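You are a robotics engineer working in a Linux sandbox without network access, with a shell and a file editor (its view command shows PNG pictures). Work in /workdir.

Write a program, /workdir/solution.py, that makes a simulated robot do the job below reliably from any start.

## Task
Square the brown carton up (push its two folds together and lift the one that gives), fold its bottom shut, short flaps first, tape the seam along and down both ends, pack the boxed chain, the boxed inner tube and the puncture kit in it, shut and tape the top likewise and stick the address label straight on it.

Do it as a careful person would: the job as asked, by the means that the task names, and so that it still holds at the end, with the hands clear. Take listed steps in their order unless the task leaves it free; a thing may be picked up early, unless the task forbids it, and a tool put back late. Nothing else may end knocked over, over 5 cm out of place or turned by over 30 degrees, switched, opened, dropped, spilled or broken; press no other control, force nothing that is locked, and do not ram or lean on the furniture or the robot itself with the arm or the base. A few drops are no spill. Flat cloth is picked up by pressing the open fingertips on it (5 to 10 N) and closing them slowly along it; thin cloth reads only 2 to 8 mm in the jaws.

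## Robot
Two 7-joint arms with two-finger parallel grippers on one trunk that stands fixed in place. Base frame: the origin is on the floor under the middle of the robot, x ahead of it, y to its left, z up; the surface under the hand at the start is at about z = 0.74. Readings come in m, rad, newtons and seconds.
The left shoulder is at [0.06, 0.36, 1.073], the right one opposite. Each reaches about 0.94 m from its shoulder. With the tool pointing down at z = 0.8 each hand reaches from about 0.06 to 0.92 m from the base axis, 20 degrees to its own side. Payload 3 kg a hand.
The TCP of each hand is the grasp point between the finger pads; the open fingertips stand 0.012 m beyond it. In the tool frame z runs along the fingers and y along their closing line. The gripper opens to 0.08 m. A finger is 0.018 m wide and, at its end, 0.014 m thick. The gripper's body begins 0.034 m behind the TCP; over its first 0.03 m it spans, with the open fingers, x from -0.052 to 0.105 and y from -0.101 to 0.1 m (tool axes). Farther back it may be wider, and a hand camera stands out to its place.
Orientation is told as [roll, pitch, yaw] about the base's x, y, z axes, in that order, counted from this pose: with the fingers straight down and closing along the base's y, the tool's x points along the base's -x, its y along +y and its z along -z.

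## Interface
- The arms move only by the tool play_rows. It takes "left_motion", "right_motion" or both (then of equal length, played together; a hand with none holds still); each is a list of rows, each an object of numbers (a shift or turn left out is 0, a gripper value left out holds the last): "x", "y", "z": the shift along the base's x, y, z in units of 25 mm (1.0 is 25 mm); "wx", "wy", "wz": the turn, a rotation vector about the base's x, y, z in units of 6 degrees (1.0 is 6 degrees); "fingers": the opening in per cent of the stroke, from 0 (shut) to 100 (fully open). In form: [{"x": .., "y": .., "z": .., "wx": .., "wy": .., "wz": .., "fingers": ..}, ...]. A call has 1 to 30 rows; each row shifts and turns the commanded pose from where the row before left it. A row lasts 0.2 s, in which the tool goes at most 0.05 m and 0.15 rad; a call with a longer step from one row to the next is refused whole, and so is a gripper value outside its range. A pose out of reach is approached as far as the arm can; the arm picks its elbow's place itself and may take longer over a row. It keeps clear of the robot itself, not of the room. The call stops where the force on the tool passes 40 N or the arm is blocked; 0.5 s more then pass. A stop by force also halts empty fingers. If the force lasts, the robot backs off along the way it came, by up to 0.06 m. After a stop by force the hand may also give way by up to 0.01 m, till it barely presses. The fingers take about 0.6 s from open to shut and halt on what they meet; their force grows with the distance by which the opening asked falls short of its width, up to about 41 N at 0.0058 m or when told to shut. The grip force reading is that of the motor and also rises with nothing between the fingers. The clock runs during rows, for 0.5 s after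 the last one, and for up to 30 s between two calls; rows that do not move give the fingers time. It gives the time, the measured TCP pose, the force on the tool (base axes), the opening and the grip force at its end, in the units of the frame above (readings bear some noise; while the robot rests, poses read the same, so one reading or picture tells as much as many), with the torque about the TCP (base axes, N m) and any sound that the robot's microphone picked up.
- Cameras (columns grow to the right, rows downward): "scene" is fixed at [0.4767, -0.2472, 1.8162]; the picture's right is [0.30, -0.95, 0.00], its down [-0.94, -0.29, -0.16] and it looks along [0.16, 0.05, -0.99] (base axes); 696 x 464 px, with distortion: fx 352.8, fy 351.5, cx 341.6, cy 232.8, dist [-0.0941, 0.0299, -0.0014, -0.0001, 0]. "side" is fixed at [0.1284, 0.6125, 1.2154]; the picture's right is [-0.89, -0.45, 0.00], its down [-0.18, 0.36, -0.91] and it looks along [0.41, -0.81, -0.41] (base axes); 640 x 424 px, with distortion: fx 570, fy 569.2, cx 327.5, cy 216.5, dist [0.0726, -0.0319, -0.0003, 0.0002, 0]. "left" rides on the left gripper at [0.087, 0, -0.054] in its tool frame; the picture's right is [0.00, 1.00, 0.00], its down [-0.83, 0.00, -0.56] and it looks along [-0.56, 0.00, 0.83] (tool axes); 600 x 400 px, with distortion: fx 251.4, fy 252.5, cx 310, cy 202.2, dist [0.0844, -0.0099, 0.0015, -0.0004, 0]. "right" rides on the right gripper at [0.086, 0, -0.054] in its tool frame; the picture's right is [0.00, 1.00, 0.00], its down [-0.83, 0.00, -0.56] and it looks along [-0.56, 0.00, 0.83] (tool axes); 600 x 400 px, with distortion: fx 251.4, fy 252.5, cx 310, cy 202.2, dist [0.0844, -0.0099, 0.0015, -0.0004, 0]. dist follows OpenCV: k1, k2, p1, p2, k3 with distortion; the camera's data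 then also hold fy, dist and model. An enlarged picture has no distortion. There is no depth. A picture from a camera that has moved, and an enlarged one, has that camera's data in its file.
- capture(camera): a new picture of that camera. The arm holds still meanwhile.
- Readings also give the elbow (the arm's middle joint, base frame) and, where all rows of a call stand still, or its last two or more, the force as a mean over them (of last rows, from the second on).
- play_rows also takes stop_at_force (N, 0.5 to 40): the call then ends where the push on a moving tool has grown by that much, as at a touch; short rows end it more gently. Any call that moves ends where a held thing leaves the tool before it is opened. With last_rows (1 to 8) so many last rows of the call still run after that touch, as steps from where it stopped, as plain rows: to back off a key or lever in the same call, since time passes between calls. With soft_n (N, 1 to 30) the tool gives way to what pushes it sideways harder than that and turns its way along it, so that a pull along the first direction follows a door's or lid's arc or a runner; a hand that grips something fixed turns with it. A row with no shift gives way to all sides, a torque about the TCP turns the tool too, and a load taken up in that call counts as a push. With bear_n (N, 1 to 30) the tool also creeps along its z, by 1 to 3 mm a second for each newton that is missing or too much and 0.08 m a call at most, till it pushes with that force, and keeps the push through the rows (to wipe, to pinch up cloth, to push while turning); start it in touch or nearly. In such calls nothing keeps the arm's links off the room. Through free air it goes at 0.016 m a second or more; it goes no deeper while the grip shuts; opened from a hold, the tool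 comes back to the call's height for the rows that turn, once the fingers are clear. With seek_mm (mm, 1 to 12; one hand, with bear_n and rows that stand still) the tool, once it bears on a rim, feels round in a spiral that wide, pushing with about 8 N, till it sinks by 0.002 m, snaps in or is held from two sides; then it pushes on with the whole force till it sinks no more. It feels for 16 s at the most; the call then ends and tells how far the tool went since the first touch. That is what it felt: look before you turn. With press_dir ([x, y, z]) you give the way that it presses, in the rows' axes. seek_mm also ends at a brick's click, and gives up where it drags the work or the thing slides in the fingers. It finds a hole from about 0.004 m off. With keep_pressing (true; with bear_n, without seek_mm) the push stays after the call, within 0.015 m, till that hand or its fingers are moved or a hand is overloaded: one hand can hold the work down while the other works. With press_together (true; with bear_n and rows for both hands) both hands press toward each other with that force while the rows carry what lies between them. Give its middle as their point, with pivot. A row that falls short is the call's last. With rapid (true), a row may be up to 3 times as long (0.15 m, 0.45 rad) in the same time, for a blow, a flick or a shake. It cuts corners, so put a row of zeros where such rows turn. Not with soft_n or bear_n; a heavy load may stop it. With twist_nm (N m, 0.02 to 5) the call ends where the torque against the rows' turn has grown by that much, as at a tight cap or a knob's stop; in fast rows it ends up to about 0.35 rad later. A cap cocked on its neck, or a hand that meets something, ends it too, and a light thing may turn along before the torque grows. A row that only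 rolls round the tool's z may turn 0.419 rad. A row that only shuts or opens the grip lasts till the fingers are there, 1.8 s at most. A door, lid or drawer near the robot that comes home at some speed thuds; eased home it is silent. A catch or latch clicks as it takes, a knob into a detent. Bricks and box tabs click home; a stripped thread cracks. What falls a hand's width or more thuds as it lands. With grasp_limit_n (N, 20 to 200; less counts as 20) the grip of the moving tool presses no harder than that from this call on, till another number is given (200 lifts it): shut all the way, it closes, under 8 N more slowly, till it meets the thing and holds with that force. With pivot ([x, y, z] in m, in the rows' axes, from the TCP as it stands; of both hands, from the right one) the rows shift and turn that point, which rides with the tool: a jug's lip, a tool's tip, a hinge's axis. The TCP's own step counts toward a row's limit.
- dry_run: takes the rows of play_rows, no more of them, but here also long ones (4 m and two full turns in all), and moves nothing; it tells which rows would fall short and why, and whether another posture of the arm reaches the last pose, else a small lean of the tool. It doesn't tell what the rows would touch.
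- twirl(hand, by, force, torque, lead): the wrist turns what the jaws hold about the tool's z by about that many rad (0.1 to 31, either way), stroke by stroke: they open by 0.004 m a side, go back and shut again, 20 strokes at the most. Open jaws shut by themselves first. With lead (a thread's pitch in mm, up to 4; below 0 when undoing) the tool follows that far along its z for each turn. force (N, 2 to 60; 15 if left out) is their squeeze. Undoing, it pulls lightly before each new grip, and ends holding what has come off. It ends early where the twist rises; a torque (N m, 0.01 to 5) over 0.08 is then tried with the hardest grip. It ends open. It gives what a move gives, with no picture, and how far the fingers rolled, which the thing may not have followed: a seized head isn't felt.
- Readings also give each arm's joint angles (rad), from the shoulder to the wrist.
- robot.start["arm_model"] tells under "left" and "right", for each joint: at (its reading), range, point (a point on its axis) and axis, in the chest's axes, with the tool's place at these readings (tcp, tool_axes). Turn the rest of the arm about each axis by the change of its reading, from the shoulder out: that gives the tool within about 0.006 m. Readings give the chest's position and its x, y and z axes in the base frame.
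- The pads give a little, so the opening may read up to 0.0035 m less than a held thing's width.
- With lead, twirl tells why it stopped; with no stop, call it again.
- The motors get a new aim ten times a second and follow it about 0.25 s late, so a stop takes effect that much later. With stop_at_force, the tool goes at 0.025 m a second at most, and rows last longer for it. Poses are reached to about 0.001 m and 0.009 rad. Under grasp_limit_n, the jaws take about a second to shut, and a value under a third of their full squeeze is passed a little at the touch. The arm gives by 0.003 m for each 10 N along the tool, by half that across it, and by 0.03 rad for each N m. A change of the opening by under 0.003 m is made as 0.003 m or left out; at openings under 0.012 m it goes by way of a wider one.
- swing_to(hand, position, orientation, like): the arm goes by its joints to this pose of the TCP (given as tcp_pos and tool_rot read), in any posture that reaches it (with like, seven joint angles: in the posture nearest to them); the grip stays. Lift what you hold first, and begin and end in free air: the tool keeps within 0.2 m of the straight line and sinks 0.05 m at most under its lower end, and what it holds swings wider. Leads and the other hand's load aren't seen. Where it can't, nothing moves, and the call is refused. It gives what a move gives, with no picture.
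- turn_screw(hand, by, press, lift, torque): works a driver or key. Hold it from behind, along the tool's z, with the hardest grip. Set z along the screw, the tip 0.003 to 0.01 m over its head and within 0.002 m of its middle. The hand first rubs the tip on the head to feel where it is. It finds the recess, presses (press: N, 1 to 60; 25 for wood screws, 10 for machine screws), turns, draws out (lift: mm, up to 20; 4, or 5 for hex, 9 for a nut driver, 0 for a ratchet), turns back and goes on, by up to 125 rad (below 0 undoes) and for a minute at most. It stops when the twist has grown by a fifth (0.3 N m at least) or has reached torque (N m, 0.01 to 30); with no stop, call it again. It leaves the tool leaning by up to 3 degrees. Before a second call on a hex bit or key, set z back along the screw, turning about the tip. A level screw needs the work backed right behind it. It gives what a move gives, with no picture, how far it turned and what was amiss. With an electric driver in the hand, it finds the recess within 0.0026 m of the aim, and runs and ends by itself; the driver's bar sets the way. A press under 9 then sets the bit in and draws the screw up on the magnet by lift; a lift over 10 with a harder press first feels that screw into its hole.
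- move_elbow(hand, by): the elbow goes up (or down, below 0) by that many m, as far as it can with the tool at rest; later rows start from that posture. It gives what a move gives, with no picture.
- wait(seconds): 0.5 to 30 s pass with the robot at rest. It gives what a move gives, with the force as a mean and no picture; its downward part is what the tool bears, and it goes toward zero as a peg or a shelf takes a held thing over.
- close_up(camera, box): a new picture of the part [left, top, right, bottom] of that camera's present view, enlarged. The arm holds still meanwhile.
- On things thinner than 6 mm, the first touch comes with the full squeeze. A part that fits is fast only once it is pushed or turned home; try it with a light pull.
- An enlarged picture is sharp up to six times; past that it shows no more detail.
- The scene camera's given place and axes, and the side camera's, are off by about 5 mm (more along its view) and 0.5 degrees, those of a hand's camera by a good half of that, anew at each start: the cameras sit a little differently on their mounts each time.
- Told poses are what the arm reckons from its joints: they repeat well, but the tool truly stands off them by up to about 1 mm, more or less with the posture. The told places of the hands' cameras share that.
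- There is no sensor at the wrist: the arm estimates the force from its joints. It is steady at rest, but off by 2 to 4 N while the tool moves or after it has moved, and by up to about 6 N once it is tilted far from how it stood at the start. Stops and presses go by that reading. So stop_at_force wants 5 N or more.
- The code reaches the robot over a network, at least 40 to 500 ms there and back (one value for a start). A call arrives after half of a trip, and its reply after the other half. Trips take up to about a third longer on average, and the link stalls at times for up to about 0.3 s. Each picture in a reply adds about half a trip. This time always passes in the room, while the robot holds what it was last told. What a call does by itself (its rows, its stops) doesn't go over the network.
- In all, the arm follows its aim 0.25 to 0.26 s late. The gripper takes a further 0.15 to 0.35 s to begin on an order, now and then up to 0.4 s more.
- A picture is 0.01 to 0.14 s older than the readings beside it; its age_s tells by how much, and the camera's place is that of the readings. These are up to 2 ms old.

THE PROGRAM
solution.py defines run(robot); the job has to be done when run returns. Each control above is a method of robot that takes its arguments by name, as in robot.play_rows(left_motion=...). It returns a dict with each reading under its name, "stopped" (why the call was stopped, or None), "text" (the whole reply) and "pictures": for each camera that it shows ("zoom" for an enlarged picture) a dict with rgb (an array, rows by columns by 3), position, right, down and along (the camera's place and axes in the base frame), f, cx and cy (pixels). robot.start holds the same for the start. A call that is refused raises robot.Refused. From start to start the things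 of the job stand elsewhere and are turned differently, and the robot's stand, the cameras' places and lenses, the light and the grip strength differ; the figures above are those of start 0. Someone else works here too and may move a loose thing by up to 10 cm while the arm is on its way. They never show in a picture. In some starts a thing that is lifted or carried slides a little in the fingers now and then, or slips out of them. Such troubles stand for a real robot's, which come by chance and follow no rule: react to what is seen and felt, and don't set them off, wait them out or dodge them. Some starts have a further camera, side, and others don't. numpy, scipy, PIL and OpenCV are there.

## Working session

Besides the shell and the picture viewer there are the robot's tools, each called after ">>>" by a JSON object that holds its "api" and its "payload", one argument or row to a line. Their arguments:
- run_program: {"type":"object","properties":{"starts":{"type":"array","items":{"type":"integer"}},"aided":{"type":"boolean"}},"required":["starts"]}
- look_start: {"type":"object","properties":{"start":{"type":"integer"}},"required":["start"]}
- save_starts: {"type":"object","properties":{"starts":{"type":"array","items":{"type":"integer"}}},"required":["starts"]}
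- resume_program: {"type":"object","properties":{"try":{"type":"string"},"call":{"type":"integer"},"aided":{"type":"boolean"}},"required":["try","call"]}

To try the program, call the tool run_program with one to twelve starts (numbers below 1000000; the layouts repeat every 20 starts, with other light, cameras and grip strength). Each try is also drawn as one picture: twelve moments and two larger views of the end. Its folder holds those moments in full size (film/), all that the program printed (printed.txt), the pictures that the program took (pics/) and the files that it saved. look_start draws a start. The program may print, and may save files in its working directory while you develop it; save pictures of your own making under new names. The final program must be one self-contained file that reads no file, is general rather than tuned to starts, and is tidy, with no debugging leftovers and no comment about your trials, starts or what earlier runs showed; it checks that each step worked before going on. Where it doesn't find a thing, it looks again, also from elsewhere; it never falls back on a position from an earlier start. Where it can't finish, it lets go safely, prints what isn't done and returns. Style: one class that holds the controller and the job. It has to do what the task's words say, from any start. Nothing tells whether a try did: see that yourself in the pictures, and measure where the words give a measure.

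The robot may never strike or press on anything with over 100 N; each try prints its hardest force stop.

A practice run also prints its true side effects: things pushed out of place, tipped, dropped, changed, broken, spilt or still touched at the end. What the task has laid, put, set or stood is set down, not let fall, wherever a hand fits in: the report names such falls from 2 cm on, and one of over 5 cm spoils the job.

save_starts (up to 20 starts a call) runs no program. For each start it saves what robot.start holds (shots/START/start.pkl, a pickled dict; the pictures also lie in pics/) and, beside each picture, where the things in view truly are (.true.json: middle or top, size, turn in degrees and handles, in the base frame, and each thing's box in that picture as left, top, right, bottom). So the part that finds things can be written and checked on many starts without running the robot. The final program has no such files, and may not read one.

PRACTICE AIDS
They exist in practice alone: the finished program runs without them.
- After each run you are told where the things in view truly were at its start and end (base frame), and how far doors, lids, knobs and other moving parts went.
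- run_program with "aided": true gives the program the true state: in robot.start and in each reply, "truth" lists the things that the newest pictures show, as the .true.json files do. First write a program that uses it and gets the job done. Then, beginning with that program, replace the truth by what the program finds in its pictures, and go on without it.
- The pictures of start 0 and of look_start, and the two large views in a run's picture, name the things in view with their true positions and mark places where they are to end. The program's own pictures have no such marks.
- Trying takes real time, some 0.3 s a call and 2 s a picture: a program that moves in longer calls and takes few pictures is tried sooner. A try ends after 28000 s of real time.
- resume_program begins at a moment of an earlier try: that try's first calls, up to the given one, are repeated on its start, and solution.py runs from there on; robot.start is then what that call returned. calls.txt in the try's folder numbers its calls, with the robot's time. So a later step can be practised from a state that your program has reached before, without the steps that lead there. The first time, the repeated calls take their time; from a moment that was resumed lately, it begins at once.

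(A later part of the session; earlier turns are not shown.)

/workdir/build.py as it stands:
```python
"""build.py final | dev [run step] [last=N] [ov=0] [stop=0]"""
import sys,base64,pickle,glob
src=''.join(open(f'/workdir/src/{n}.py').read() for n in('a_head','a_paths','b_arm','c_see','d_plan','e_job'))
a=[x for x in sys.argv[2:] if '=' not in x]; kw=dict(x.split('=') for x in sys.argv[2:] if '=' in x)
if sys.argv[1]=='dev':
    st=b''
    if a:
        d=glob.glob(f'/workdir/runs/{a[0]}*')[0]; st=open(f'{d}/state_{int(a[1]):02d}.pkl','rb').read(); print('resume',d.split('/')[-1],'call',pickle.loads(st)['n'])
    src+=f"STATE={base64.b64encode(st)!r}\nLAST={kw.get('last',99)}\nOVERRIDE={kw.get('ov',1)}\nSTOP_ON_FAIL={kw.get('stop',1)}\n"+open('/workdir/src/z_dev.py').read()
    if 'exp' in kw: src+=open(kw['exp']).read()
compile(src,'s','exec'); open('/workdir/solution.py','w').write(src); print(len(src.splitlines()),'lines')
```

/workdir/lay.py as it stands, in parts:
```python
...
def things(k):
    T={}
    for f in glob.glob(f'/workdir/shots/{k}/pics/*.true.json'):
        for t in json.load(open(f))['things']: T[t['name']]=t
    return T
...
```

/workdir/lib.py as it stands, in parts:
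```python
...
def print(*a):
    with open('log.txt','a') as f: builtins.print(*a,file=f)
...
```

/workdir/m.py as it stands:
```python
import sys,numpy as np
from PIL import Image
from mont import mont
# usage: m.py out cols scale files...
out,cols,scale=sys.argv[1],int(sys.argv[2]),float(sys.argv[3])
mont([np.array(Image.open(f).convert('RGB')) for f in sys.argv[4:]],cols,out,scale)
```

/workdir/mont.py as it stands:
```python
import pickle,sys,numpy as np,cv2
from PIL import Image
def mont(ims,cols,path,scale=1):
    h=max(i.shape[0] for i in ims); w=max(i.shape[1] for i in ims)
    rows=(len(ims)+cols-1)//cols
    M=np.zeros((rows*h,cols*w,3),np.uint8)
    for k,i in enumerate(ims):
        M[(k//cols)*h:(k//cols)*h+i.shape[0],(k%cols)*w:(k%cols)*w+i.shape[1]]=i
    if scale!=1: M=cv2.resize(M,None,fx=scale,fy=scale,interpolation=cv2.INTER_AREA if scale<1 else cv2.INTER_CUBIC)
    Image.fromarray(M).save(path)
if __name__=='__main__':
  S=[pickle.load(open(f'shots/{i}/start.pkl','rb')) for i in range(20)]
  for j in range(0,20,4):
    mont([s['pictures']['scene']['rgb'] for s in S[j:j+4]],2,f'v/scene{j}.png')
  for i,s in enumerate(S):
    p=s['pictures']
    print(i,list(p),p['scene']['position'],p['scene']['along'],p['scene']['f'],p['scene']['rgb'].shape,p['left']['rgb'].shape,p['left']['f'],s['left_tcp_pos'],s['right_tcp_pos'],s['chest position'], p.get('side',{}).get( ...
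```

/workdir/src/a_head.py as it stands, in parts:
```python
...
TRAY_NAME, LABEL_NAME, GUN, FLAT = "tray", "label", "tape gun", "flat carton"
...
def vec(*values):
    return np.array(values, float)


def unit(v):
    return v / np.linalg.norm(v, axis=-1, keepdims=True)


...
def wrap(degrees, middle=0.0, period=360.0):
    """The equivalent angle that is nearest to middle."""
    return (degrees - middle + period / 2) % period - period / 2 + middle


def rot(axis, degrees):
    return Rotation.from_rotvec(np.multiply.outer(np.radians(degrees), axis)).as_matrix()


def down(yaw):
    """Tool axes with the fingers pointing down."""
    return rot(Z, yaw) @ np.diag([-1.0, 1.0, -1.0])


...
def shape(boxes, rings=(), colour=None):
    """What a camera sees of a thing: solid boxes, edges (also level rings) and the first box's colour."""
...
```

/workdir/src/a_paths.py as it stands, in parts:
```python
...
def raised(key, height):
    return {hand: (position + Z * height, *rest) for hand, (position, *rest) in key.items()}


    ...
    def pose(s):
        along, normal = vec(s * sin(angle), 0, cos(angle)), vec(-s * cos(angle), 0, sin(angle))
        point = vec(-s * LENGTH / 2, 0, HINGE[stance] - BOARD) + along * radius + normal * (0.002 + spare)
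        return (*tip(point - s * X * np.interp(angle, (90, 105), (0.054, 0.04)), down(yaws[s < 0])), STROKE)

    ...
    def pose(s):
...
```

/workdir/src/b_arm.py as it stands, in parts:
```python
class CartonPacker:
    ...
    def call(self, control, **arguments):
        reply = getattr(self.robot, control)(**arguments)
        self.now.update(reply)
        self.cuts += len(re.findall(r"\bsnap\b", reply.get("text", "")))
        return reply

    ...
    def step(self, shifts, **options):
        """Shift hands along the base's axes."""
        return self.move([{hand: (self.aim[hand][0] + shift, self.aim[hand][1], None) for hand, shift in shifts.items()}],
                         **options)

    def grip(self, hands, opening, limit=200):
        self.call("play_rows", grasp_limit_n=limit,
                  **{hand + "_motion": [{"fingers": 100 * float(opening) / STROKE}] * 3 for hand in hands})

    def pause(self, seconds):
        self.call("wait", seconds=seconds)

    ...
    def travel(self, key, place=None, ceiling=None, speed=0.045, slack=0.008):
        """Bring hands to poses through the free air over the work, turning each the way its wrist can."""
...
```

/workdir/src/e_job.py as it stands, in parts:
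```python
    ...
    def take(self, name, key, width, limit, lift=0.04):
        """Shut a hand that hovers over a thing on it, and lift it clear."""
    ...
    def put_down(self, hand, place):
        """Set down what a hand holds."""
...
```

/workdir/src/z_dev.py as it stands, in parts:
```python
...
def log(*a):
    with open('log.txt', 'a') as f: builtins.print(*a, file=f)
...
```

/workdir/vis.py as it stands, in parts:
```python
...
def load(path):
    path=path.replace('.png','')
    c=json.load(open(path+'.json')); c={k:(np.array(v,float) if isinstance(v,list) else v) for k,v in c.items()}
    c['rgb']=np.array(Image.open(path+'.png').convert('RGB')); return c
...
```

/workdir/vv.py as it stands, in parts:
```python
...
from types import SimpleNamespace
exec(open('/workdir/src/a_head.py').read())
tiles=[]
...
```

View /workdir/v/a.png

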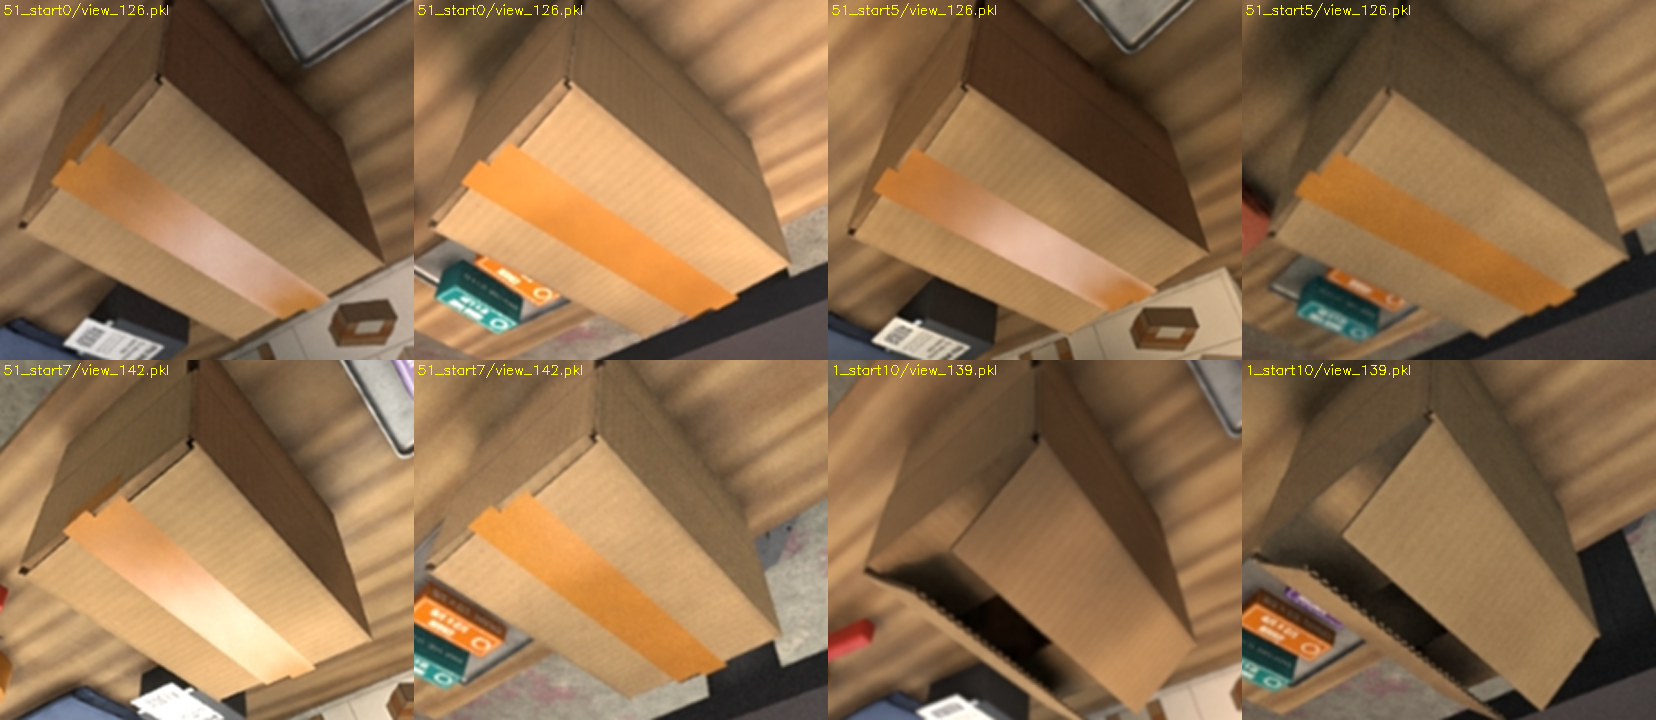

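```bash
cd /workdir && for d in runs/049_start* runs/050* runs/051_start*; do echo "== $d"; grep " gun'" $d/trace.txt | python3 -c "
import sys,re
print(' '.join(l.split()[0]+':'+re.search(r\"' gun', \[[^]]*\], [-\d.]+, (\d+)\",l).group(1) for l in sys.stdin))" | cut -c1-420; done; head -c 600 runs/051_start10/calls.txt; ls runs/051_start10/pics | head -30; grep -n "^ *110\b" runs/051_start10/calls.txt | cut -c1-400
```

```text
== runs/049_start0
18:0 19:0 20:0 21:0 78:1 79:89 80:90 81:90 82:90 83:90 84:90 85:90 86:90 87:90 88:90 89:90 90:90 91:1 92:1 93:0 94:0
== runs/049_start14
18:0 19:0 20:0 21:0 84:1 85:89 86:90 87:90 88:90 89:90 90:90 91:90 92:90 93:90 94:90 95:89 96:90 97:1 98:0 99:0 100:0 212:0 213:89 214:90 215:90 216:90 217:90 218:90 219:90 220:90 221:90 222:90 223:90 224:90 225:1 226:1 227:0 228:0
== runs/049_start7
18:1 19:0 20:0 21:0 92:1 93:89 94:90 95:90 96:90 97:90 98:90 99:90 100:90 101:90 102:89 103:89 104:89 105:1 106:0 107:0 108:0 228:1 229:90 230:90 231:90 232:90 233:90 234:90 235:90 236:90 237:90 238:90 239:90 240:90 241:2 242:2 243:0 244:0
== runs/050_start14
212:0 213:89 214:90 215:90 216:90 217:89 218:90 219:90 220:90 221:89 222:89 223:89 224:89 225:90 226:90 227:90 228:90 229:90 230:90 231:90 232:90 233:90 234:90 235:90 236:90 237:90 238:90 239:90 240:90 241:90 242:90 243:90 244:90 245:90 246:90 247:90 248:90 249:90 250:90 251:90 252:90 253:90 254:90 255:90 256:90 257:90 258:90 259:90 260:90 261:90 262:90 263:90 264:90 265:0 266:1 267:0 268:0
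== runs/051_start0
23:1 24:0 25:0 26:0 96:1 97:90 98:90 99:90 100:90 101:90 102:90 103:90 104:90 105:90 106:90 107:90 108:90 109:90 110:90 111:90 112:1 113:1 114:1 115:0 116:0
== runs/051_start10
23:4 24:4 25:0 26:0 111:3 112:107 113:107 114:107 115:107 116:107 117:107 118:108 119:106 120:103 121:93 122:93 123:93 124:94 125:94 126:95 127:94 128:95 129:18 130:9 131:3 132:0 133:0
== runs/051_start5
23:1 24:0 25:0 26:0 98:0 99:90 100:91 101:91 102:91 103:91 104:91 105:91 106:91 107:91 108:90 109:90 110:90 111:90 112:90 113:90 114:1 115:3 116:3 117:0 118:0
== runs/051_start7
23:1 24:1 25:0 26:0 112:0 113:90 114:90 115:90 116:90 117:90 118:90 119:90 120:90 121:90 122:90 123:90 124:90 125:90 126:90 127:90 128:1 129:1 130:1 131:0 132:0
1 2.2 s play_rows
2 3.3 s play_rows
3 3.4 s capture
4 3.7 s capture
5 7.2 s play_rows
6 8.2 s play_rows
7 8.4 s capture
8 8.7 s capture
9 12.0 s play_rows
10 13.1 s play_rows
11 13.2 s capture
12 13.5 s capture
13 16.2 s play_rows
14 17.3 s play_rows
15 17.5 s capture
16 17.7 s capture
17 52.4 s play_rows
18 53.5 s play_rows
19 53.7 s capture
20 56.2 s play_rows
21 58.3 s play_rows
22 60.1 s play_rows
23 61.2 s play_rows
24 62.9 s play_rows
25 64.7 s play_rows
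26 66.4 s play_rows
27 67.7 s play_rows
28 74.3 s play_rows
29 75.2 s play_rows
30 76.3 s play_rows
31 76.5 s capture
32 76.7 s capture000_left.json
000_left.png
000_right.json
000_right.png
000_scene.json
000_scene.png
000_side.json
000_side.png
003_left.json
003_left.png
004_right.json
004_right.png
008_left.json
008_left.png
009_right.json
009_right.png
013_left.json
013_left.png
014_right.json
014_right.png
017_left.json
017_left.png
018_right.json
018_right.png
022_right.json
022_right.png
037_left.json
037_left.png
038_right.json
038_right.png
110:110 288.7 s play_rows
```

```bash
cd /workdir && cat exp_tape.py | head -40; cat sub.py; cat > exp_gun.py <<'EOF'

def experiment(d):
    g = d.truth['red tape gun']; d.things = {GUN: vec(*g['centre'][:2], wrap(g['yaw'], -90))}; d.gun_home = d.things[GUN]
    def tilt():
        t = d.truth['red tape gun']; p, ax = d.pose('right'); return f"{t['tilt']}{np.round((vec(*t['centre']) - p) @ ax * 1000).astype(int)}"
    out = []
    for x, z, pitch in ((-0.040, 0.027, 0), (-0.033, 0.027, 0), (-0.035, 0.022, -10)):
        t = d.truth['red tape gun']; d.things[GUN] = vec(*t['centre'][:2], wrap(t['yaw'], -90))
        grasp = {"right": (vec(x, -0.0178, z), down(0) @ rot(Y, pitch), 0.05)}
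        d.travel(raised(grasp, 0.14), d.things[GUN]); d.call('capture', camera='right')
        try: d.take(GUN, grasp, 0.023, 200, 0.05)
        except Failure as e:
            out.append(f'| {e}'); d.grip(['right'], .05); d.step({'right': Z * .06}); continue
        s = f"| F{d.now['right_gripper_force']} w{d.now['right_force'][2]} T{d.now['right_torque']} {tilt()}"
        d.pause(4); s += ' ' + tilt()
        d.step({'right': Z * .1}, speed=.04); d.step({'right': Z * -.1}, speed=.04); s += ' ' + tilt()
        d.call('capture', camera='right')
        out.append(s); d.put_down('right', d.things[GUN])
    open('res.txt', 'w').write('\n'.join(out) + '\n')
EOF
python3 build.py dev exp=exp_gun.py
```

```text
def gunlog(d, r, tag=''):
    T = {t['name']: t for t in r.get('truth') or []}; g = T.get('red tape gun'); s = ''
    top = HINGE[d.stance] + BOARD / 2
    p, a = seen_from(d.place, d.pose('right')); ax = a @ down(0).T
    ro = p + ax @ (GUN_ROLLER - GUN_GRIP)
    s = f"hand roller {np.round((ro - Z * top) * 1000, 1)} p{np.degrees(np.arctan2(-ax[0, 0], -ax[2, 0])):.0f}"
    if g:
        c = seen_from(d.place, (vec(*g['centre']), EYE))[0]; h = seen_from(d.place, (vec(*g['handles'][0]), EYE))[0]
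        w = c - h; pit = np.degrees(np.arctan2(-w[0], -w[2])) + np.degrees(np.arctan2(0.0178, 0.0872))
        A = rot(Y, pit) @ np.column_stack([-Z, X, -Y]); ro = c + A @ vec(*GUN_ROLLER[:2], 0)
        s += f" true {np.round((ro - Z * top) * 1000, 1)} p{pit:.0f}"
    c = T.get('brown carton')
    log(d.n, tag, s, 'g', d.gap('right'), 'F', np.round(d.force('right') @ rot(Z, d.place[2]), 1), 'Ty', round(d.now['right_torque'][1], 2), c and c['centre'][:2], ' '.join(l for l in r['text'].splitlines() if 'heard' in l))
def fine(d, path, speed, turn=.1, per=2):
    for key in path:
        a = seen_from(d.place, d.aim['right']); b = key['right']; rv = Rotation.from_matrix(b[1] @ a[1].T).as_rotvec()
        n = max(1, math.ceil(max(np.linalg.norm(b[0] - a[0]) / speed, np.linalg.norm(rv) / turn) / per))
        for f in np.linspace(0, 1, n + 1)[1:]:
            d.move([{'right': (a[0] + f * (b[0] - a[0]), Rotation.from_rotvec(rv * f).as_matrix() @ a[1], None)}], d.place, speed, turn); gunlog(d, d.now)
def ends(d):
    t = origin(d.place) + Z * (HINGE[d.stance] - .03); u = rot(Z, d.place[2]) @ X
    d.travel({'left': lookout(t - u * .11, 150, .2, .24), 'right': lookout(t + u * .11, -50, .2, .24)})
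    v = d.photos(); pickle.dump(([SimpleNamespace(**{k: ({} if k == 'edges' else x) for k, x in vars(v).items()}) for v in v], d.stance, d.place), open(f'ends_{d.n:03d}.pkl', 'wb'))
def sub(p,*prs):
    p='/workdir/src/'+p+'.py'; s=open(p).read()
    for a,b in prs:
        assert s.count(a)==1,(p,a,s.count(a))
        s=s.replace(a,b)
    open(p,'w').write(s)
1620 lines
```

>>> {"api": "run_program", "payload": {
  "starts": [10,7,1,2,3,4],
  "aided": true
}}

```text
start 10: the program ran to its end; ended at 73 s after 45 calls; force stops 0; side effects: none; picture: runs/052_start10/film.png
truly, at the start (base frame, m): brown carton middle [0.633, -0.061, 0.742], turned -70.0 degrees; boxed chain middle [0.592, 0.245, 0.757], turned 1.0 degrees; brown carton inside top [0.596, -0.074, 0.819], turned -70.0 degrees; boxed inner tube middle [0.591, 0.325, 0.766], turned 1.0 degrees; puncture kit middle [0.594, 0.165, 0.756], turned 1.0 degrees; address label middle [0.797, -0.349, 0.815], turned -97.0 degrees; order tray middle [0.592, 0.245, 0.747], turned -89.0 degrees; brown carton back bottom flap middle [0.605, -0.23, 0.751], turned to 0.3 degrees (shut 90.0, open 0.0); brown carton right bottom flap middle [0.621, -0.262, 0.744], turned to -0.0 degrees (shut 90.0, open 0.0); brown carton back wall middle [0.684, -0.202, 0.751], turned to 178.0 degrees (shut 90.0, open 0.0); brown carton front bottom flap middle [0.554, -0.089, 0.742], turned to 0.0 degrees (shut 90.0, open 0.0); brown carton right wall middle [0.696, -0.235, 0.744], turned to 2.0 degrees (shut 90.0, open 0.0); brown carton left bottom flap middle [0.546, -0.055, 0.749], turned to 0.0 degrees (shut 90.0, open 0.0); red tape gun middle [0.602, -0.485, 0.769], turned -102.0 degrees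; brown carton left wall middle [0.621, -0.028, 0.749], turned to 2.0 degrees (shut 90.0, open 0.0); brown carton back top flap middle [0.763, -0.173, 0.751], turned to 0.0 degrees (shut 90.0, open 0.0)
truly, at the end (base frame, m): brown carton middle [0.633, -0.061, 0.742], turned -70.0 degrees; boxed chain middle [0.592, 0.245, 0.757], turned 1.0 degrees; brown carton inside top [0.596, -0.074, 0.819], turned -70.0 degrees; boxed inner tube middle [0.591, 0.325, 0.766], turned 1.0 degrees; puncture kit middle [0.594, 0.165, 0.756], turned 1.0 degrees; address label middle [0.797, -0.349, 0.815], turned -97.0 degrees; red tape gun middle [0.601, -0.485, 0.769], turned -102.0 degrees; brown carton right bottom flap middle [0.621, -0.262, 0.744], turned to -0.0 degrees (shut 90.0, open 0.0); brown carton back bottom flap middle [0.605, -0.23, 0.751], turned to 0.5 degrees (shut 90.0, open 0.0); brown carton right wall middle [0.696, -0.235, 0.744], turned to 2.0 degrees (shut 90.0, open 0.0); label feeder middle [0.823, -0.353, 0.777], turned -97.0 degrees; brown carton back wall middle [0.684, -0.202, 0.751], turned to 178.0 degrees (shut 90.0, open 0.0); folded blue shorts middle [0.861, -0.61, 0.764], turned -89.0 degrees; folded blue shorts middle [0.867, -0.604, 0.748], turned -91.0 degrees; order tray middle [0.592, 0.245, 0.747], turned -89.0 degrees; brown carton back top flap middle [0.763, -0.173, 0.751], turned to 0.0 degrees (shut 90.0, open 0.0)
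truly, parts that move: brown carton back bottom flap turns from 90 (shut) to 0 (open) degrees: 0.3 at the start, 0.3 to 0.5 on the way, 0.5 at the end; brown carton right bottom flap turns from 90 (shut) to 0 (open) degrees: -0 at the start, -0 to -0 on the way, -0 at the end; brown carton back wall turns from 90 (shut) to 0 (open) degrees: 178 at the start, 178 to 178 on the way, 178 at the end; brown carton front bottom flap turns from 90 (shut) to 0 (open) degrees: 0 at the start, 0 to 0 on the way, 0 at the end; brown carton right wall turns from 90 (shut) to 0 (open) degrees: 2 at the start, 2 to 2 on the way, 2 at the end; brown carton left bottom flap turns from 90 (shut) to 0 (open) degrees: 0 at the start, 0 to 0 on the way, 0 at the end; brown carton left wall turns from 90 (shut) to 0 (open) degrees: 2 at the start, 2 to 2 on the way, 2 at the end; brown carton back top flap turns from 90 (shut) to 0 (open) degrees: 0 at the start, 0 to 0 on the way, 0 at the end

start 7: the program ran to its end; ended at 0 s after 0 calls; force stops 0; side effects: none; picture: runs/052_start7/film.png
truly, at the start (base frame, m): brown carton middle [0.705, -0.182, 0.742], turned -96.0 degrees; boxed chain middle [0.637, 0.103, 0.757], turned 2.0 degrees; brown carton inside top [0.665, -0.178, 0.818], turned -96.0 degrees; boxed inner tube middle [0.634, 0.183, 0.766], turned 2.0 degrees; puncture kit middle [0.639, 0.023, 0.756], turned 2.0 degrees; address label middle [0.856, -0.407, 0.815], turned -91.0 degrees; order tray middle [0.637, 0.103, 0.747], turned -88.0 degrees; brown carton back bottom flap middle [0.606, -0.322, 0.751], turned to 0.0 degrees (shut 90.0, open 0.0); brown carton right bottom flap middle [0.606, -0.358, 0.744], turned to -0.0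 degrees (shut 90.0, open 0.0); brown carton front bottom flap middle [0.621, -0.173, 0.742], turned to 0.0 degrees (shut 90.0, open 0.0); brown carton left bottom flap middle [0.629, -0.139, 0.748], turned to 0.0 degrees (shut 90.0, open 0.0); brown carton back wall middle [0.689, -0.331, 0.751], turned to 178.0 degrees (shut 90.0, open 0.0); brown carton left wall middle [0.708, -0.147, 0.748], turned to 2.0 degrees (shut 90.0, open 0.0); brown carton back top flap middle [0.773, -0.34, 0.751], turned to 0.0 degrees (shut 90.0, open 0.0); brown carton front top flap middle [0.788, -0.191, 0.742], turned to 0.0 degrees (shut 90.0, open 0.0); brown carton left top flap middle [0.788, -0.155, 0.748], turned to 0.0 degrees (shut 90.0, open 0.0)
truly, at the end (base frame, m): brown carton middle [0.705, -0.182, 0.742], turned -96.0 degrees; boxed chain middle [0.637, 0.103, 0.757], turned 2.0 degrees; brown carton inside top [0.665, -0.178, 0.818], turned -96.0 degrees; boxed inner tube middle [0.634, 0.183, 0.766], turned 2.0 degrees; puncture kit middle [0.639, 0.023, 0.756], turned 2.0 degrees; address label middle [0.856, -0.407, 0.815], turned -91.0 degrees; order tray middle [0.637, 0.103, 0.747], turned -88.0 degrees; brown carton back bottom flap middle [0.606, -0.322, 0.751], turned to 0.0 degrees (shut 90.0, open 0.0); brown carton right bottom flap middle [0.606, -0.358, 0.744], turned to -0.0 degrees (shut 90.0, open 0.0); brown carton front bottom flap middle [0.621, -0.173, 0.742], turned to 0.0 degrees (shut 90.0, open 0.0); brown carton left bottom flap middle [0.629, -0.139, 0.748], turned to 0.0 degrees (shut 90.0, open 0.0); brown carton back wall middle [0.689, -0.331, 0.751], turned to 178.0 degrees (shut 90.0, open 0.0); brown carton left wall middle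 [0.708, -0.147, 0.748], turned to 2.0 degrees (shut 90.0, open 0.0); brown carton back top flap middle [0.773, -0.34, 0.751], turned to 0.0 degrees (shut 90.0, open 0.0); brown carton front top flap middle [0.788, -0.191, 0.742], turned to 0.0 degrees (shut 90.0, open 0.0); brown carton left top flap middle [0.788, -0.155, 0.748], turned to 0.0 degrees (shut 90.0, open 0.0)
truly, parts that move: brown carton back bottom flap turns from 90 (shut) to 0 (open) degrees: 0 at the start, 0 to 0 on the way, 0 at the end; brown carton right bottom flap turns from 90 (shut) to 0 (open) degrees: -0 at the start, -0 to -0 on the way, -0 at the end; brown carton front bottom flap turns from 90 (shut) to 0 (open) degrees: 0 at the start, 0 to 0 on the way, 0 at the end; brown carton left bottom flap turns from 90 (shut) to 0 (open) degrees: 0 at the start, 0 to 0 on the way, 0 at the end; brown carton back wall turns from 90 (shut) to 0 (open) degrees: 178 at the start, 178 to 178 on the way, 178 at the end; brown carton left wall turns from 90 (shut) to 0 (open) degrees: 2 at the start, 2 to 2 on the way, 2 at the end; brown carton back top flap turns from 90 (shut) to 0 (open) degrees: 0 at the start, 0 to 0 on the way, 0 at the end; brown carton front top flap turns from 90 (shut) to 0 (open) degrees: 0 at the start, 0 to 0 on the way, 0 at the end

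start 1: the program ran to its end; ended at 0 s after 0 calls; force stops 0; side effects: none; picture: runs/052_start1/film.png
truly, at the start (base frame, m): brown carton middle [0.696, -0.069, 0.742], turned -117.0 degrees; boxed chain middle [0.638, 0.223, 0.757], turned -4.0 degrees; brown carton inside top [0.661, -0.051, 0.818], turned -117.0 degrees; boxed inner tube middle [0.644, 0.302, 0.766], turned -4.0 degrees; puncture kit middle [0.632, 0.143, 0.756], turned -4.0 degrees; address label middle [0.829, -0.339, 0.815], turned -96.0 degrees; order tray middle [0.638, 0.223, 0.747], turned -94.0 degrees; brown carton back bottom flap middle [0.552, -0.164, 0.751], turned to 0.0 degrees (shut 90.0, open 0.0); brown carton right bottom flap middle [0.54, -0.197, 0.744], turned to -0.0 degrees (shut 90.0, open 0.0); brown carton back wall middle [0.627, -0.202, 0.751], turned to 178.0 degrees (shut 90.0, open 0.0); brown carton right wall middle [0.61, -0.234, 0.744], turned to 2.0 degrees (shut 90.0, open 0.0); brown carton left bottom flap middle [0.641, -0.001, 0.748], turned to 0.0 degrees (shut 90.0, open 0.0); brown carton back top flap middle [0.701, -0.241, 0.751], turned to 0.0 degrees (shut 90.0, open 0.0); brown carton right top flap middle [0.681, -0.27, 0.744], turned to -0.0 degrees (shut 90.0, open 0.0); brown carton front bottom flap middle [0.621, -0.031, 0.742], turned to 0.0 degrees (shut 90.0, open 0.0); brown carton left wall middle [0.712, -0.038, 0.748], turned to 2.0 degrees (shut 90.0, open 0.0)
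truly, at the end (base frame, m): brown carton middle [0.696, -0.069, 0.742], turned -117.0 degrees; boxed chain middle [0.638, 0.223, 0.757], turned -4.0 degrees; brown carton inside top [0.661, -0.051, 0.818], turned -117.0 degrees; boxed inner tube middle [0.644, 0.302, 0.766], turned -4.0 degrees; puncture kit middle [0.632, 0.143, 0.756], turned -4.0 degrees; address label middle [0.829, -0.339, 0.815], turned -96.0 degrees; order tray middle [0.638, 0.223, 0.747], turned -94.0 degrees; brown carton back bottom flap middle [0.552, -0.164, 0.751], turned to 0.0 degrees (shut 90.0, open 0.0); brown carton right bottom flap middle [0.54, -0.197, 0.744], turned to -0.0 degrees (shut 90.0, open 0.0); brown carton back wall middle [0.627, -0.202, 0.751], turned to 178.0 degrees (shut 90.0, open 0.0); brown carton right wall middle [0.61, -0.234, 0.744], turned to 2.0 degrees (shut 90.0, open 0.0); brown carton left bottom flap middle [0.641, -0.001, 0.748], turned to 0.0 degrees (shut 90.0, open 0.0); brown carton back top flap middle [0.701, -0.241, 0.751], turned to 0.0 degrees (shut 90.0, open 0.0); brown carton right top flap middle [0.681, -0.27, 0.744], turned to -0.0 degrees (shut 90.0, open 0.0); brown carton front bottom flap middle [0.621, -0.031, 0.742], turned to 0.0 degrees (shut 90.0, open 0.0); brown carton left wall middle [0.712, -0.038, 0.748], turned to 2.0 degrees (shut 90.0, open 0.0)
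truly, parts that move: brown carton back bottom flap turns from 90 (shut) to 0 (open) degrees: 0 at the start, 0 to 0 on the way, 0 at the end; brown carton right bottom flap turns from 90 (shut) to 0 (open) degrees: -0 at the start, -0 to -0 on the way, -0 at the end; brown carton back wall turns from 90 (shut) to 0 (open) degrees: 178 at the start, 178 to 178 on the way, 178 at the end; brown carton right wall turns from 90 (shut) to 0 (open) degrees: 2 at the start, 2 to 2 on the way, 2 at the end; brown carton left bottom flap turns from 90 (shut) to 0 (open) degrees: 0 at the start, 0 to 0 on the way, 0 at the end; brown carton back top flap turns from 90 (shut) to 0 (open) degrees: 0 at the start, 0 to 0 on the way, 0 at the end; brown carton right top flap turns from 90 (shut) to 0 (open) degrees: -0 at the start, -0 to -0 on the way, -0 at the end; brown carton front bottom flap turns from 90 (shut) to 0 (open) degrees: 0 at the start, 0 to 0 on the way, 0 at the end

start 2: the program ran to its end; ended at 0 s after 0 calls; force stops 0; side effects: none; picture: runs/052_start2/film.png
truly, at the start (base frame, m): brown carton middle [0.521, -0.076, 0.742], turned -94.0 degrees; boxed chain middle [0.548, 0.21, 0.757], turned 1.0 degrees; brown carton inside top [0.482, -0.073, 0.818], turned -94.0 degrees; boxed inner tube middle [0.546, 0.29, 0.766], turned 1.0 degrees; puncture kit middle [0.55, 0.13, 0.756], turned 1.0 degrees; address label middle [0.744, -0.35, 0.815], turned -66.0 degrees; order tray middle [0.548, 0.21, 0.747], turned -89.0 degrees; brown carton back wall middle [0.511, -0.225, 0.751], turned to 178.0 degrees (shut 90.0, open 0.0); brown carton back bottom flap middle [0.427, -0.219, 0.751], turned to 0.0 degrees (shut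 90.0, open 0.0); brown carton right wall middle [0.508, -0.26, 0.744], turned to 2.0 degrees (shut 90.0, open 0.0); brown carton right bottom flap middle [0.428, -0.254, 0.744], turned to -0.0 degrees (shut 90.0, open 0.0); folded orange t-shirt middle [0.81, 0.307, 0.771], turned -89.0 degrees; brown carton back top flap middle [0.594, -0.231, 0.751], turned to 0.0 degrees (shut 90.0, open 0.0); brown carton right top flap middle [0.588, -0.266, 0.744], turned to -0.0 degrees (shut 90.0, open 0.0); folded orange t-shirt middle [0.818, 0.312, 0.75], turned -91.0 degrees; brown carton front bottom flap middle [0.438, -0.07, 0.742], turned to 0.0 degrees (shut 90.0, open 0.0)
truly, at the end (base frame, m): brown carton middle [0.521, -0.076, 0.742], turned -94.0 degrees; boxed chain middle [0.548, 0.21, 0.757], turned 1.0 degrees; brown carton inside top [0.482, -0.073, 0.818], turned -94.0 degrees; boxed inner tube middle [0.546, 0.29, 0.766], turned 1.0 degrees; puncture kit middle [0.55, 0.13, 0.756], turned 1.0 degrees; address label middle [0.744, -0.35, 0.815], turned -66.0 degrees; order tray middle [0.548, 0.21, 0.747], turned -89.0 degrees; brown carton back wall middle [0.511, -0.225, 0.751], turned to 178.0 degrees (shut 90.0, open 0.0); brown carton back bottom flap middle [0.427, -0.219, 0.751], turned to 0.0 degrees (shut 90.0, open 0.0); brown carton right wall middle [0.508, -0.26, 0.744], turned to 2.0 degrees (shut 90.0, open 0.0); brown carton right bottom flap middle [0.428, -0.254, 0.744], turned to -0.0 degrees (shut 90.0, open 0.0); folded orange t-shirt middle [0.81, 0.307, 0.771], turned -89.0 degrees; brown carton back top flap middle [0.594, -0.231, 0.751], turned to 0.0 degrees (shut 90.0, open 0.0); brown carton right top flap middle [0.588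, -0.266, 0.744], turned to -0.0 degrees (shut 90.0, open 0.0); folded orange t-shirt middle [0.818, 0.312, 0.75], turned -91.0 degrees; brown carton front bottom flap middle [0.438, -0.07, 0.742], turned to 0.0 degrees (shut 90.0, open 0.0)
truly, parts that move: brown carton back wall turns from 90 (shut) to 0 (open) degrees: 178 at the start, 178 to 178 on the way, 178 at the end; brown carton back bottom flap turns from 90 (shut) to 0 (open) degrees: 0 at the start, 0 to 0 on the way, 0 at the end; brown carton right wall turns from 90 (shut) to 0 (open) degrees: 2 at the start, 2 to 2 on the way, 2 at the end; brown carton right bottom flap turns from 90 (shut) to 0 (open) degrees: -0 at the start, -0 to -0 on the way, -0 at the end; brown carton back top flap turns from 90 (shut) to 0 (open) degrees: 0 at the start, 0 to 0 on the way, 0 at the end; brown carton right top flap turns from 90 (shut) to 0 (open) degrees: -0 at the start, -0 to -0 on the way, -0 at the end; brown carton front bottom flap turns from 90 (shut) to 0 (open) degrees: 0 at the start, 0 to 0 on the way, 0 at the end

start 3: the program ran to its end; ended at 0 s after 0 calls; force stops 0; side effects: none; picture: runs/052_start3/film.png
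truly, at the start (base frame, m): brown carton middle [0.578, -0.07, 0.742], turned -63.0 degrees; boxed chain middle [0.609, 0.219, 0.757], turned -3.0 degrees; brown carton inside top [0.543, -0.088, 0.819], turned -63.0 degrees; boxed inner tube middle [0.614, 0.299, 0.766], turned -3.0 degrees; puncture kit middle [0.604, 0.14, 0.756], turned -3.0 degrees; address label middle [0.807, -0.313, 0.815], turned -96.0 degrees; order tray middle [0.609, 0.219, 0.747], turned -93.0 degrees; brown carton back wall middle [0.647, -0.203, 0.751], turned to 178.0 degrees (shut 90.0, open 0.0); brown carton back bottom flap middle [0.573, -0.242, 0.751], turned to 0.3 degrees (shut 90.0, open 0.0); brown carton right wall middle [0.663, -0.234, 0.744], turned to 2.0 degrees (shut 90.0, open 0.0); brown carton right bottom flap middle [0.592, -0.271, 0.744], turned to -0.0 degrees (shut 90.0, open 0.0); brown carton back top flap middle [0.721, -0.164, 0.751], turned to 0.0 degrees (shut 90.0, open 0.0); brown carton front bottom flap middle [0.504, -0.108, 0.742], turned to 0.0 degrees (shut 90.0, open 0.0); brown carton left wall middle [0.562, -0.039, 0.749], turned to 2.0 degrees (shut 90.0, open 0.0); brown carton left bottom flap middle [0.491, -0.075, 0.749], turned to 0.0 degrees (shut 90.0, open 0.0); brown carton front top flap middle [0.653, -0.031, 0.742], turned to 0.0 degrees (shut 90.0, open 0.0)
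truly, at the end (base frame, m): brown carton middle [0.578, -0.07, 0.742], turned -63.0 degrees; boxed chain middle [0.609, 0.219, 0.757], turned -3.0 degrees; brown carton inside top [0.543, -0.088, 0.819], turned -63.0 degrees; boxed inner tube middle [0.614, 0.299, 0.766], turned -3.0 degrees; puncture kit middle [0.604, 0.14, 0.756], turned -3.0 degrees; address label middle [0.807, -0.313, 0.815], turned -96.0 degrees; order tray middle [0.609, 0.219, 0.747], turned -93.0 degrees; brown carton back wall middle [0.647, -0.203, 0.751], turned to 178.0 degrees (shut 90.0, open 0.0); brown carton back bottom flap middle [0.573, -0.242, 0.751], turned to 0.3 degrees (shut 90.0, open 0.0); brown carton right wall middle [0.663, -0.234, 0.744], turned to 2.0 degrees (shut 90.0, open 0.0); brown carton right bottom flap middle [0.592, -0.271, 0.744], turned to -0.0 degrees (shut 90.0, open 0.0); brown carton back top flap middle [0.721, -0.164, 0.751], turned to 0.0 degrees (shut 90.0, open 0.0); brown carton front bottom flap middle [0.504, -0.108, 0.742], turned to 0.0 degrees (shut 90.0, open 0.0); brown carton left wall middle [0.562, -0.039, 0.749], turned to 2.0 degrees (shut 90.0, open 0.0); brown carton left bottom flap middle [0.491, -0.075, 0.749], turned to 0.0 degrees (shut 90.0, open 0.0); brown carton front top flap middle [0.653, -0.031, 0.742], turned to 0.0 degrees (shut 90.0, open 0.0)
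truly, parts that move: brown carton back wall turns from 90 (shut) to 0 (open) degrees: 178 at the start, 178 to 178 on the way, 178 at the end; brown carton back bottom flap turns from 90 (shut) to 0 (open) degrees: 0.3 at the start, 0.3 to 0.3 on the way, 0.3 at the end; brown carton right wall turns from 90 (shut) to 0 (open) degrees: 2 at the start, 2 to 2 on the way, 2 at the end; brown carton right bottom flap turns from 90 (shut) to 0 (open) degrees: -0 at the start, -0 to -0 on the way, -0 at the end; brown carton back top flap turns from 90 (shut) to 0 (open) degrees: 0 at the start, 0 to 0 on the way, 0 at the end; brown carton front bottom flap turns from 90 (shut) to 0 (open) degrees: 0 at the start, 0 to 0 on the way, 0 at the end; brown carton left wall turns from 90 (shut) to 0 (open) degrees: 2 at the start, 2 to 2 on the way, 2 at the end; brown carton left bottom flap turns from 90 (shut) to 0 (open) degrees: 0 at the start, 0 to 0 on the way, 0 at the end

start 4: the program ran to its end; ended at 0 s after 0 calls; force stops 0; side effects: none; picture: runs/052_start4/film.png
truly, at the start (base frame, m): brown carton middle [0.554, -0.121, 0.742], turned -102.0 degrees; boxed chain middle [0.528, 0.162, 0.757], turned -2.0 degrees; brown carton inside top [0.515, -0.113, 0.819], turned -102.0 degrees; boxed inner tube middle [0.53, 0.242, 0.766], turned -2.0 degrees; puncture kit middle [0.525, 0.082, 0.756], turned -2.0 degrees; address label middle [0.757, -0.345, 0.815], turned -91.0 degrees; order tray middle [0.528, 0.162, 0.747], turned -92.0 degrees; brown carton back top flap middle [0.603, -0.285, 0.751], turned to 0.0 degrees (shut 90.0, open 0.0); brown carton back wall middle [0.522, -0.267, 0.751], turned to 178.0 degrees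 (shut 90.0, open 0.0); label feeder middle [0.783, -0.346, 0.777], turned -91.0 degrees; brown carton back bottom flap middle [0.44, -0.249, 0.751], turned to 0.0 degrees (shut 90.0, open 0.0); brown carton right bottom flap middle [0.436, -0.284, 0.744], turned to 0.0 degrees (shut 90.0, open 0.0); brown carton front top flap middle [0.636, -0.139, 0.742], turned to 0.0 degrees (shut 90.0, open 0.0); folded orange t-shirt middle [0.81, 0.257, 0.771], turned -89.0 degrees; brown carton left top flap middle [0.639, -0.104, 0.749], turned to 0.0 degrees (shut 90.0, open 0.0); folded orange t-shirt middle [0.818, 0.262, 0.75], turned -91.0 degrees
truly, at the end (base frame, m): brown carton middle [0.554, -0.121, 0.742], turned -102.0 degrees; boxed chain middle [0.528, 0.162, 0.757], turned -2.0 degrees; brown carton inside top [0.515, -0.113, 0.819], turned -102.0 degrees; boxed inner tube middle [0.53, 0.242, 0.766], turned -2.0 degrees; puncture kit middle [0.525, 0.082, 0.756], turned -2.0 degrees; address label middle [0.757, -0.345, 0.815], turned -91.0 degrees; order tray middle [0.528, 0.162, 0.747], turned -92.0 degrees; brown carton back top flap middle [0.603, -0.285, 0.751], turned to 0.0 degrees (shut 90.0, open 0.0); brown carton back wall middle [0.522, -0.267, 0.751], turned to 178.0 degrees (shut 90.0, open 0.0); label feeder middle [0.783, -0.346, 0.777], turned -91.0 degrees; brown carton back bottom flap middle [0.44, -0.249, 0.751], turned to 0.0 degrees (shut 90.0, open 0.0); brown carton right bottom flap middle [0.436, -0.284, 0.744], turned to 0.0 degrees (shut 90.0, open 0.0); brown carton front top flap middle [0.636, -0.139, 0.742], turned to 0.0 degrees (shut 90.0, open 0.0); folded orange t-shirt middle [0.81, 0.257, 0.771], turned -89.0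 degrees; brown carton left top flap middle [0.639, -0.104, 0.749], turned to 0.0 degrees (shut 90.0, open 0.0); folded orange t-shirt middle [0.818, 0.262, 0.75], turned -91.0 degrees
truly, parts that move: brown carton back top flap turns from 90 (shut) to 0 (open) degrees: 0 at the start, 0 to 0 on the way, 0 at the end; brown carton back wall turns from 90 (shut) to 0 (open) degrees: 178 at the start, 178 to 178 on the way, 178 at the end; brown carton back bottom flap turns from 90 (shut) to 0 (open) degrees: 0 at the start, 0 to 0 on the way, 0 at the end; brown carton right bottom flap turns from 90 (shut) to 0 (open) degrees: 0 at the start, 0 to 0 on the way, 0 at the end; brown carton front top flap turns from 90 (shut) to 0 (open) degrees: 0 at the start, 0 to 0 on the way, 0 at the end; brown carton left top flap turns from 90 (shut) to 0 (open) degrees: 0 at the start, 0 to 0 on the way, 0 at the end
```

```bash
cd /workdir && cat runs/052_start10/res.txt; tail -3 runs/052_start7/log.txt; ls runs/052_start10/pics/*right.png; python3 m.py v/a.png 3 0.9 $(ls runs/052_start10/pics/*right.png | sed -n '3p;5p;7p')
```

```text
| F20.6 w-5.5 T[0.11, -0.03, -0.08] 16[-38  17   9] 16[-38  17   9] 16[-39  17   9]
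| F20.6 w-5.1 T[0.2, -0.15, 0.08] 1[-34  17  -2] 1[-33  17  -2] 6[-33  16   2]
| F21.1 w-4.9 T[0.0, -0.14, 0.03] 1[-36  17  -1] 0[-36  17  -1] 4[-35  17   1]
KeyError: 'red tape gun'

END call 0 t0 real 0
runs/052_start10/pics/000_right.png
runs/052_start10/pics/003_right.png
runs/052_start10/pics/014_right.png
runs/052_start10/pics/023_right.png
runs/052_start10/pics/033_right.png
runs/052_start10/pics/042_right.png
runs/052_start10/pics/052_right.png
```

View /workdir/v/a.png

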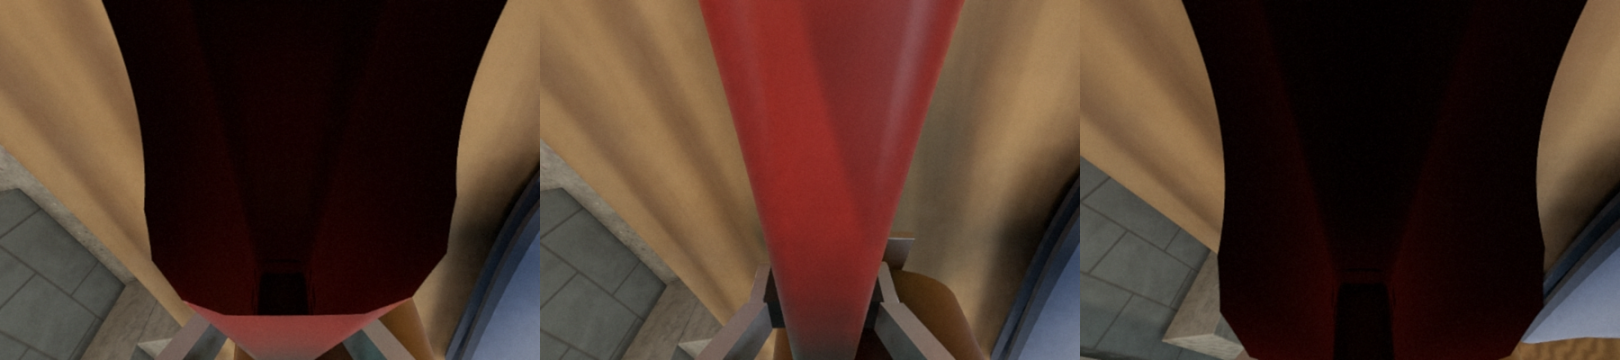

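```bash
cd /workdir
cat > t_sag.py <<'EOF'
import sys,json,numpy as np,cv2
from scipy.stats import siegelslopes
exec(open('src/a_head.py').read())
for f in sys.argv[1:]:
    j=json.load(open(f.replace('.png','.json'))); rgb=cv2.imread(f)[...,::-1].copy()
    if f==sys.argv[1]: print(j)
    lens=np.array([[j['f'],0,j['cx']],[0,j['fy'],j['cy']],[0,0,1.]])
    maps=cv2.initUndistortRectifyMap(lens,vec(*j['dist']),None,lens,rgb.shape[1::-1],cv2.CV_32F); rgb=cv2.remap(rgb,*maps,cv2.INTER_CUBIC)
    rows=np.arange(20,240,4); light=np.log(cv2.GaussianBlur(rgb,(0,0),1.5)[rows]+12.)
    slope=np.gradient(light[...,0]-light[...,1],axis=1)[:,40:-40]
    L=[];res=[]
    for cols in (slope.argmax(1)+40,slope.argmin(1)+40):
        a,b=siegelslopes(cols,rows); res.append(np.median(abs(a*rows+b-cols))); L.append(vec(-1,a,b))
    d=unit(np.linalg.solve(lens,np.cross(*L))); d*=np.sign(d[2])
    print(f,np.round(res,1),np.round(L,2).tolist(),'ang from axis',np.degrees(np.arctan2(d[1],d[2])).round(1),'twist',np.degrees(d[0]).round(1))
EOF
python3 t_sag.py runs/052_start10/pics/0{14,33,52}_right.png
```

```text
{'position': [0.611, -0.3581, 0.8711], 'right': [0.9785, -0.2064, 0.0027], 'down': [-0.1718, -0.8073, 0.5647], 'along': [-0.1144, -0.553, -0.8253], 'f': 251.4, 'cx': 310.0, 'cy': 202.2, 'fy': 252.5, 'dist': [0.0844, -0.0099, 0.0015, -0.0004, 0], 'model': 'radial', 'age_s': 0.104}
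runs/052_start10/pics/014_right.png [2.4 2.6] [[-1.0, 0.15, 137.8], [-1.0, -0.16, 525.38]] ang from axis 76.6 twist 0.9
runs/052_start10/pics/033_right.png [0.2 0.2] [[-1.0, 0.26, 180.65], [-1.0, -0.3, 464.4]] ang from axis 49.9 twist 0.5
runs/052_start10/pics/052_right.png [82.9  7.5] [[-1.0, -0.57, 384.49], [-1.0, 0.23, 214.35]] ang from axis 2.2 twist -10.6
```

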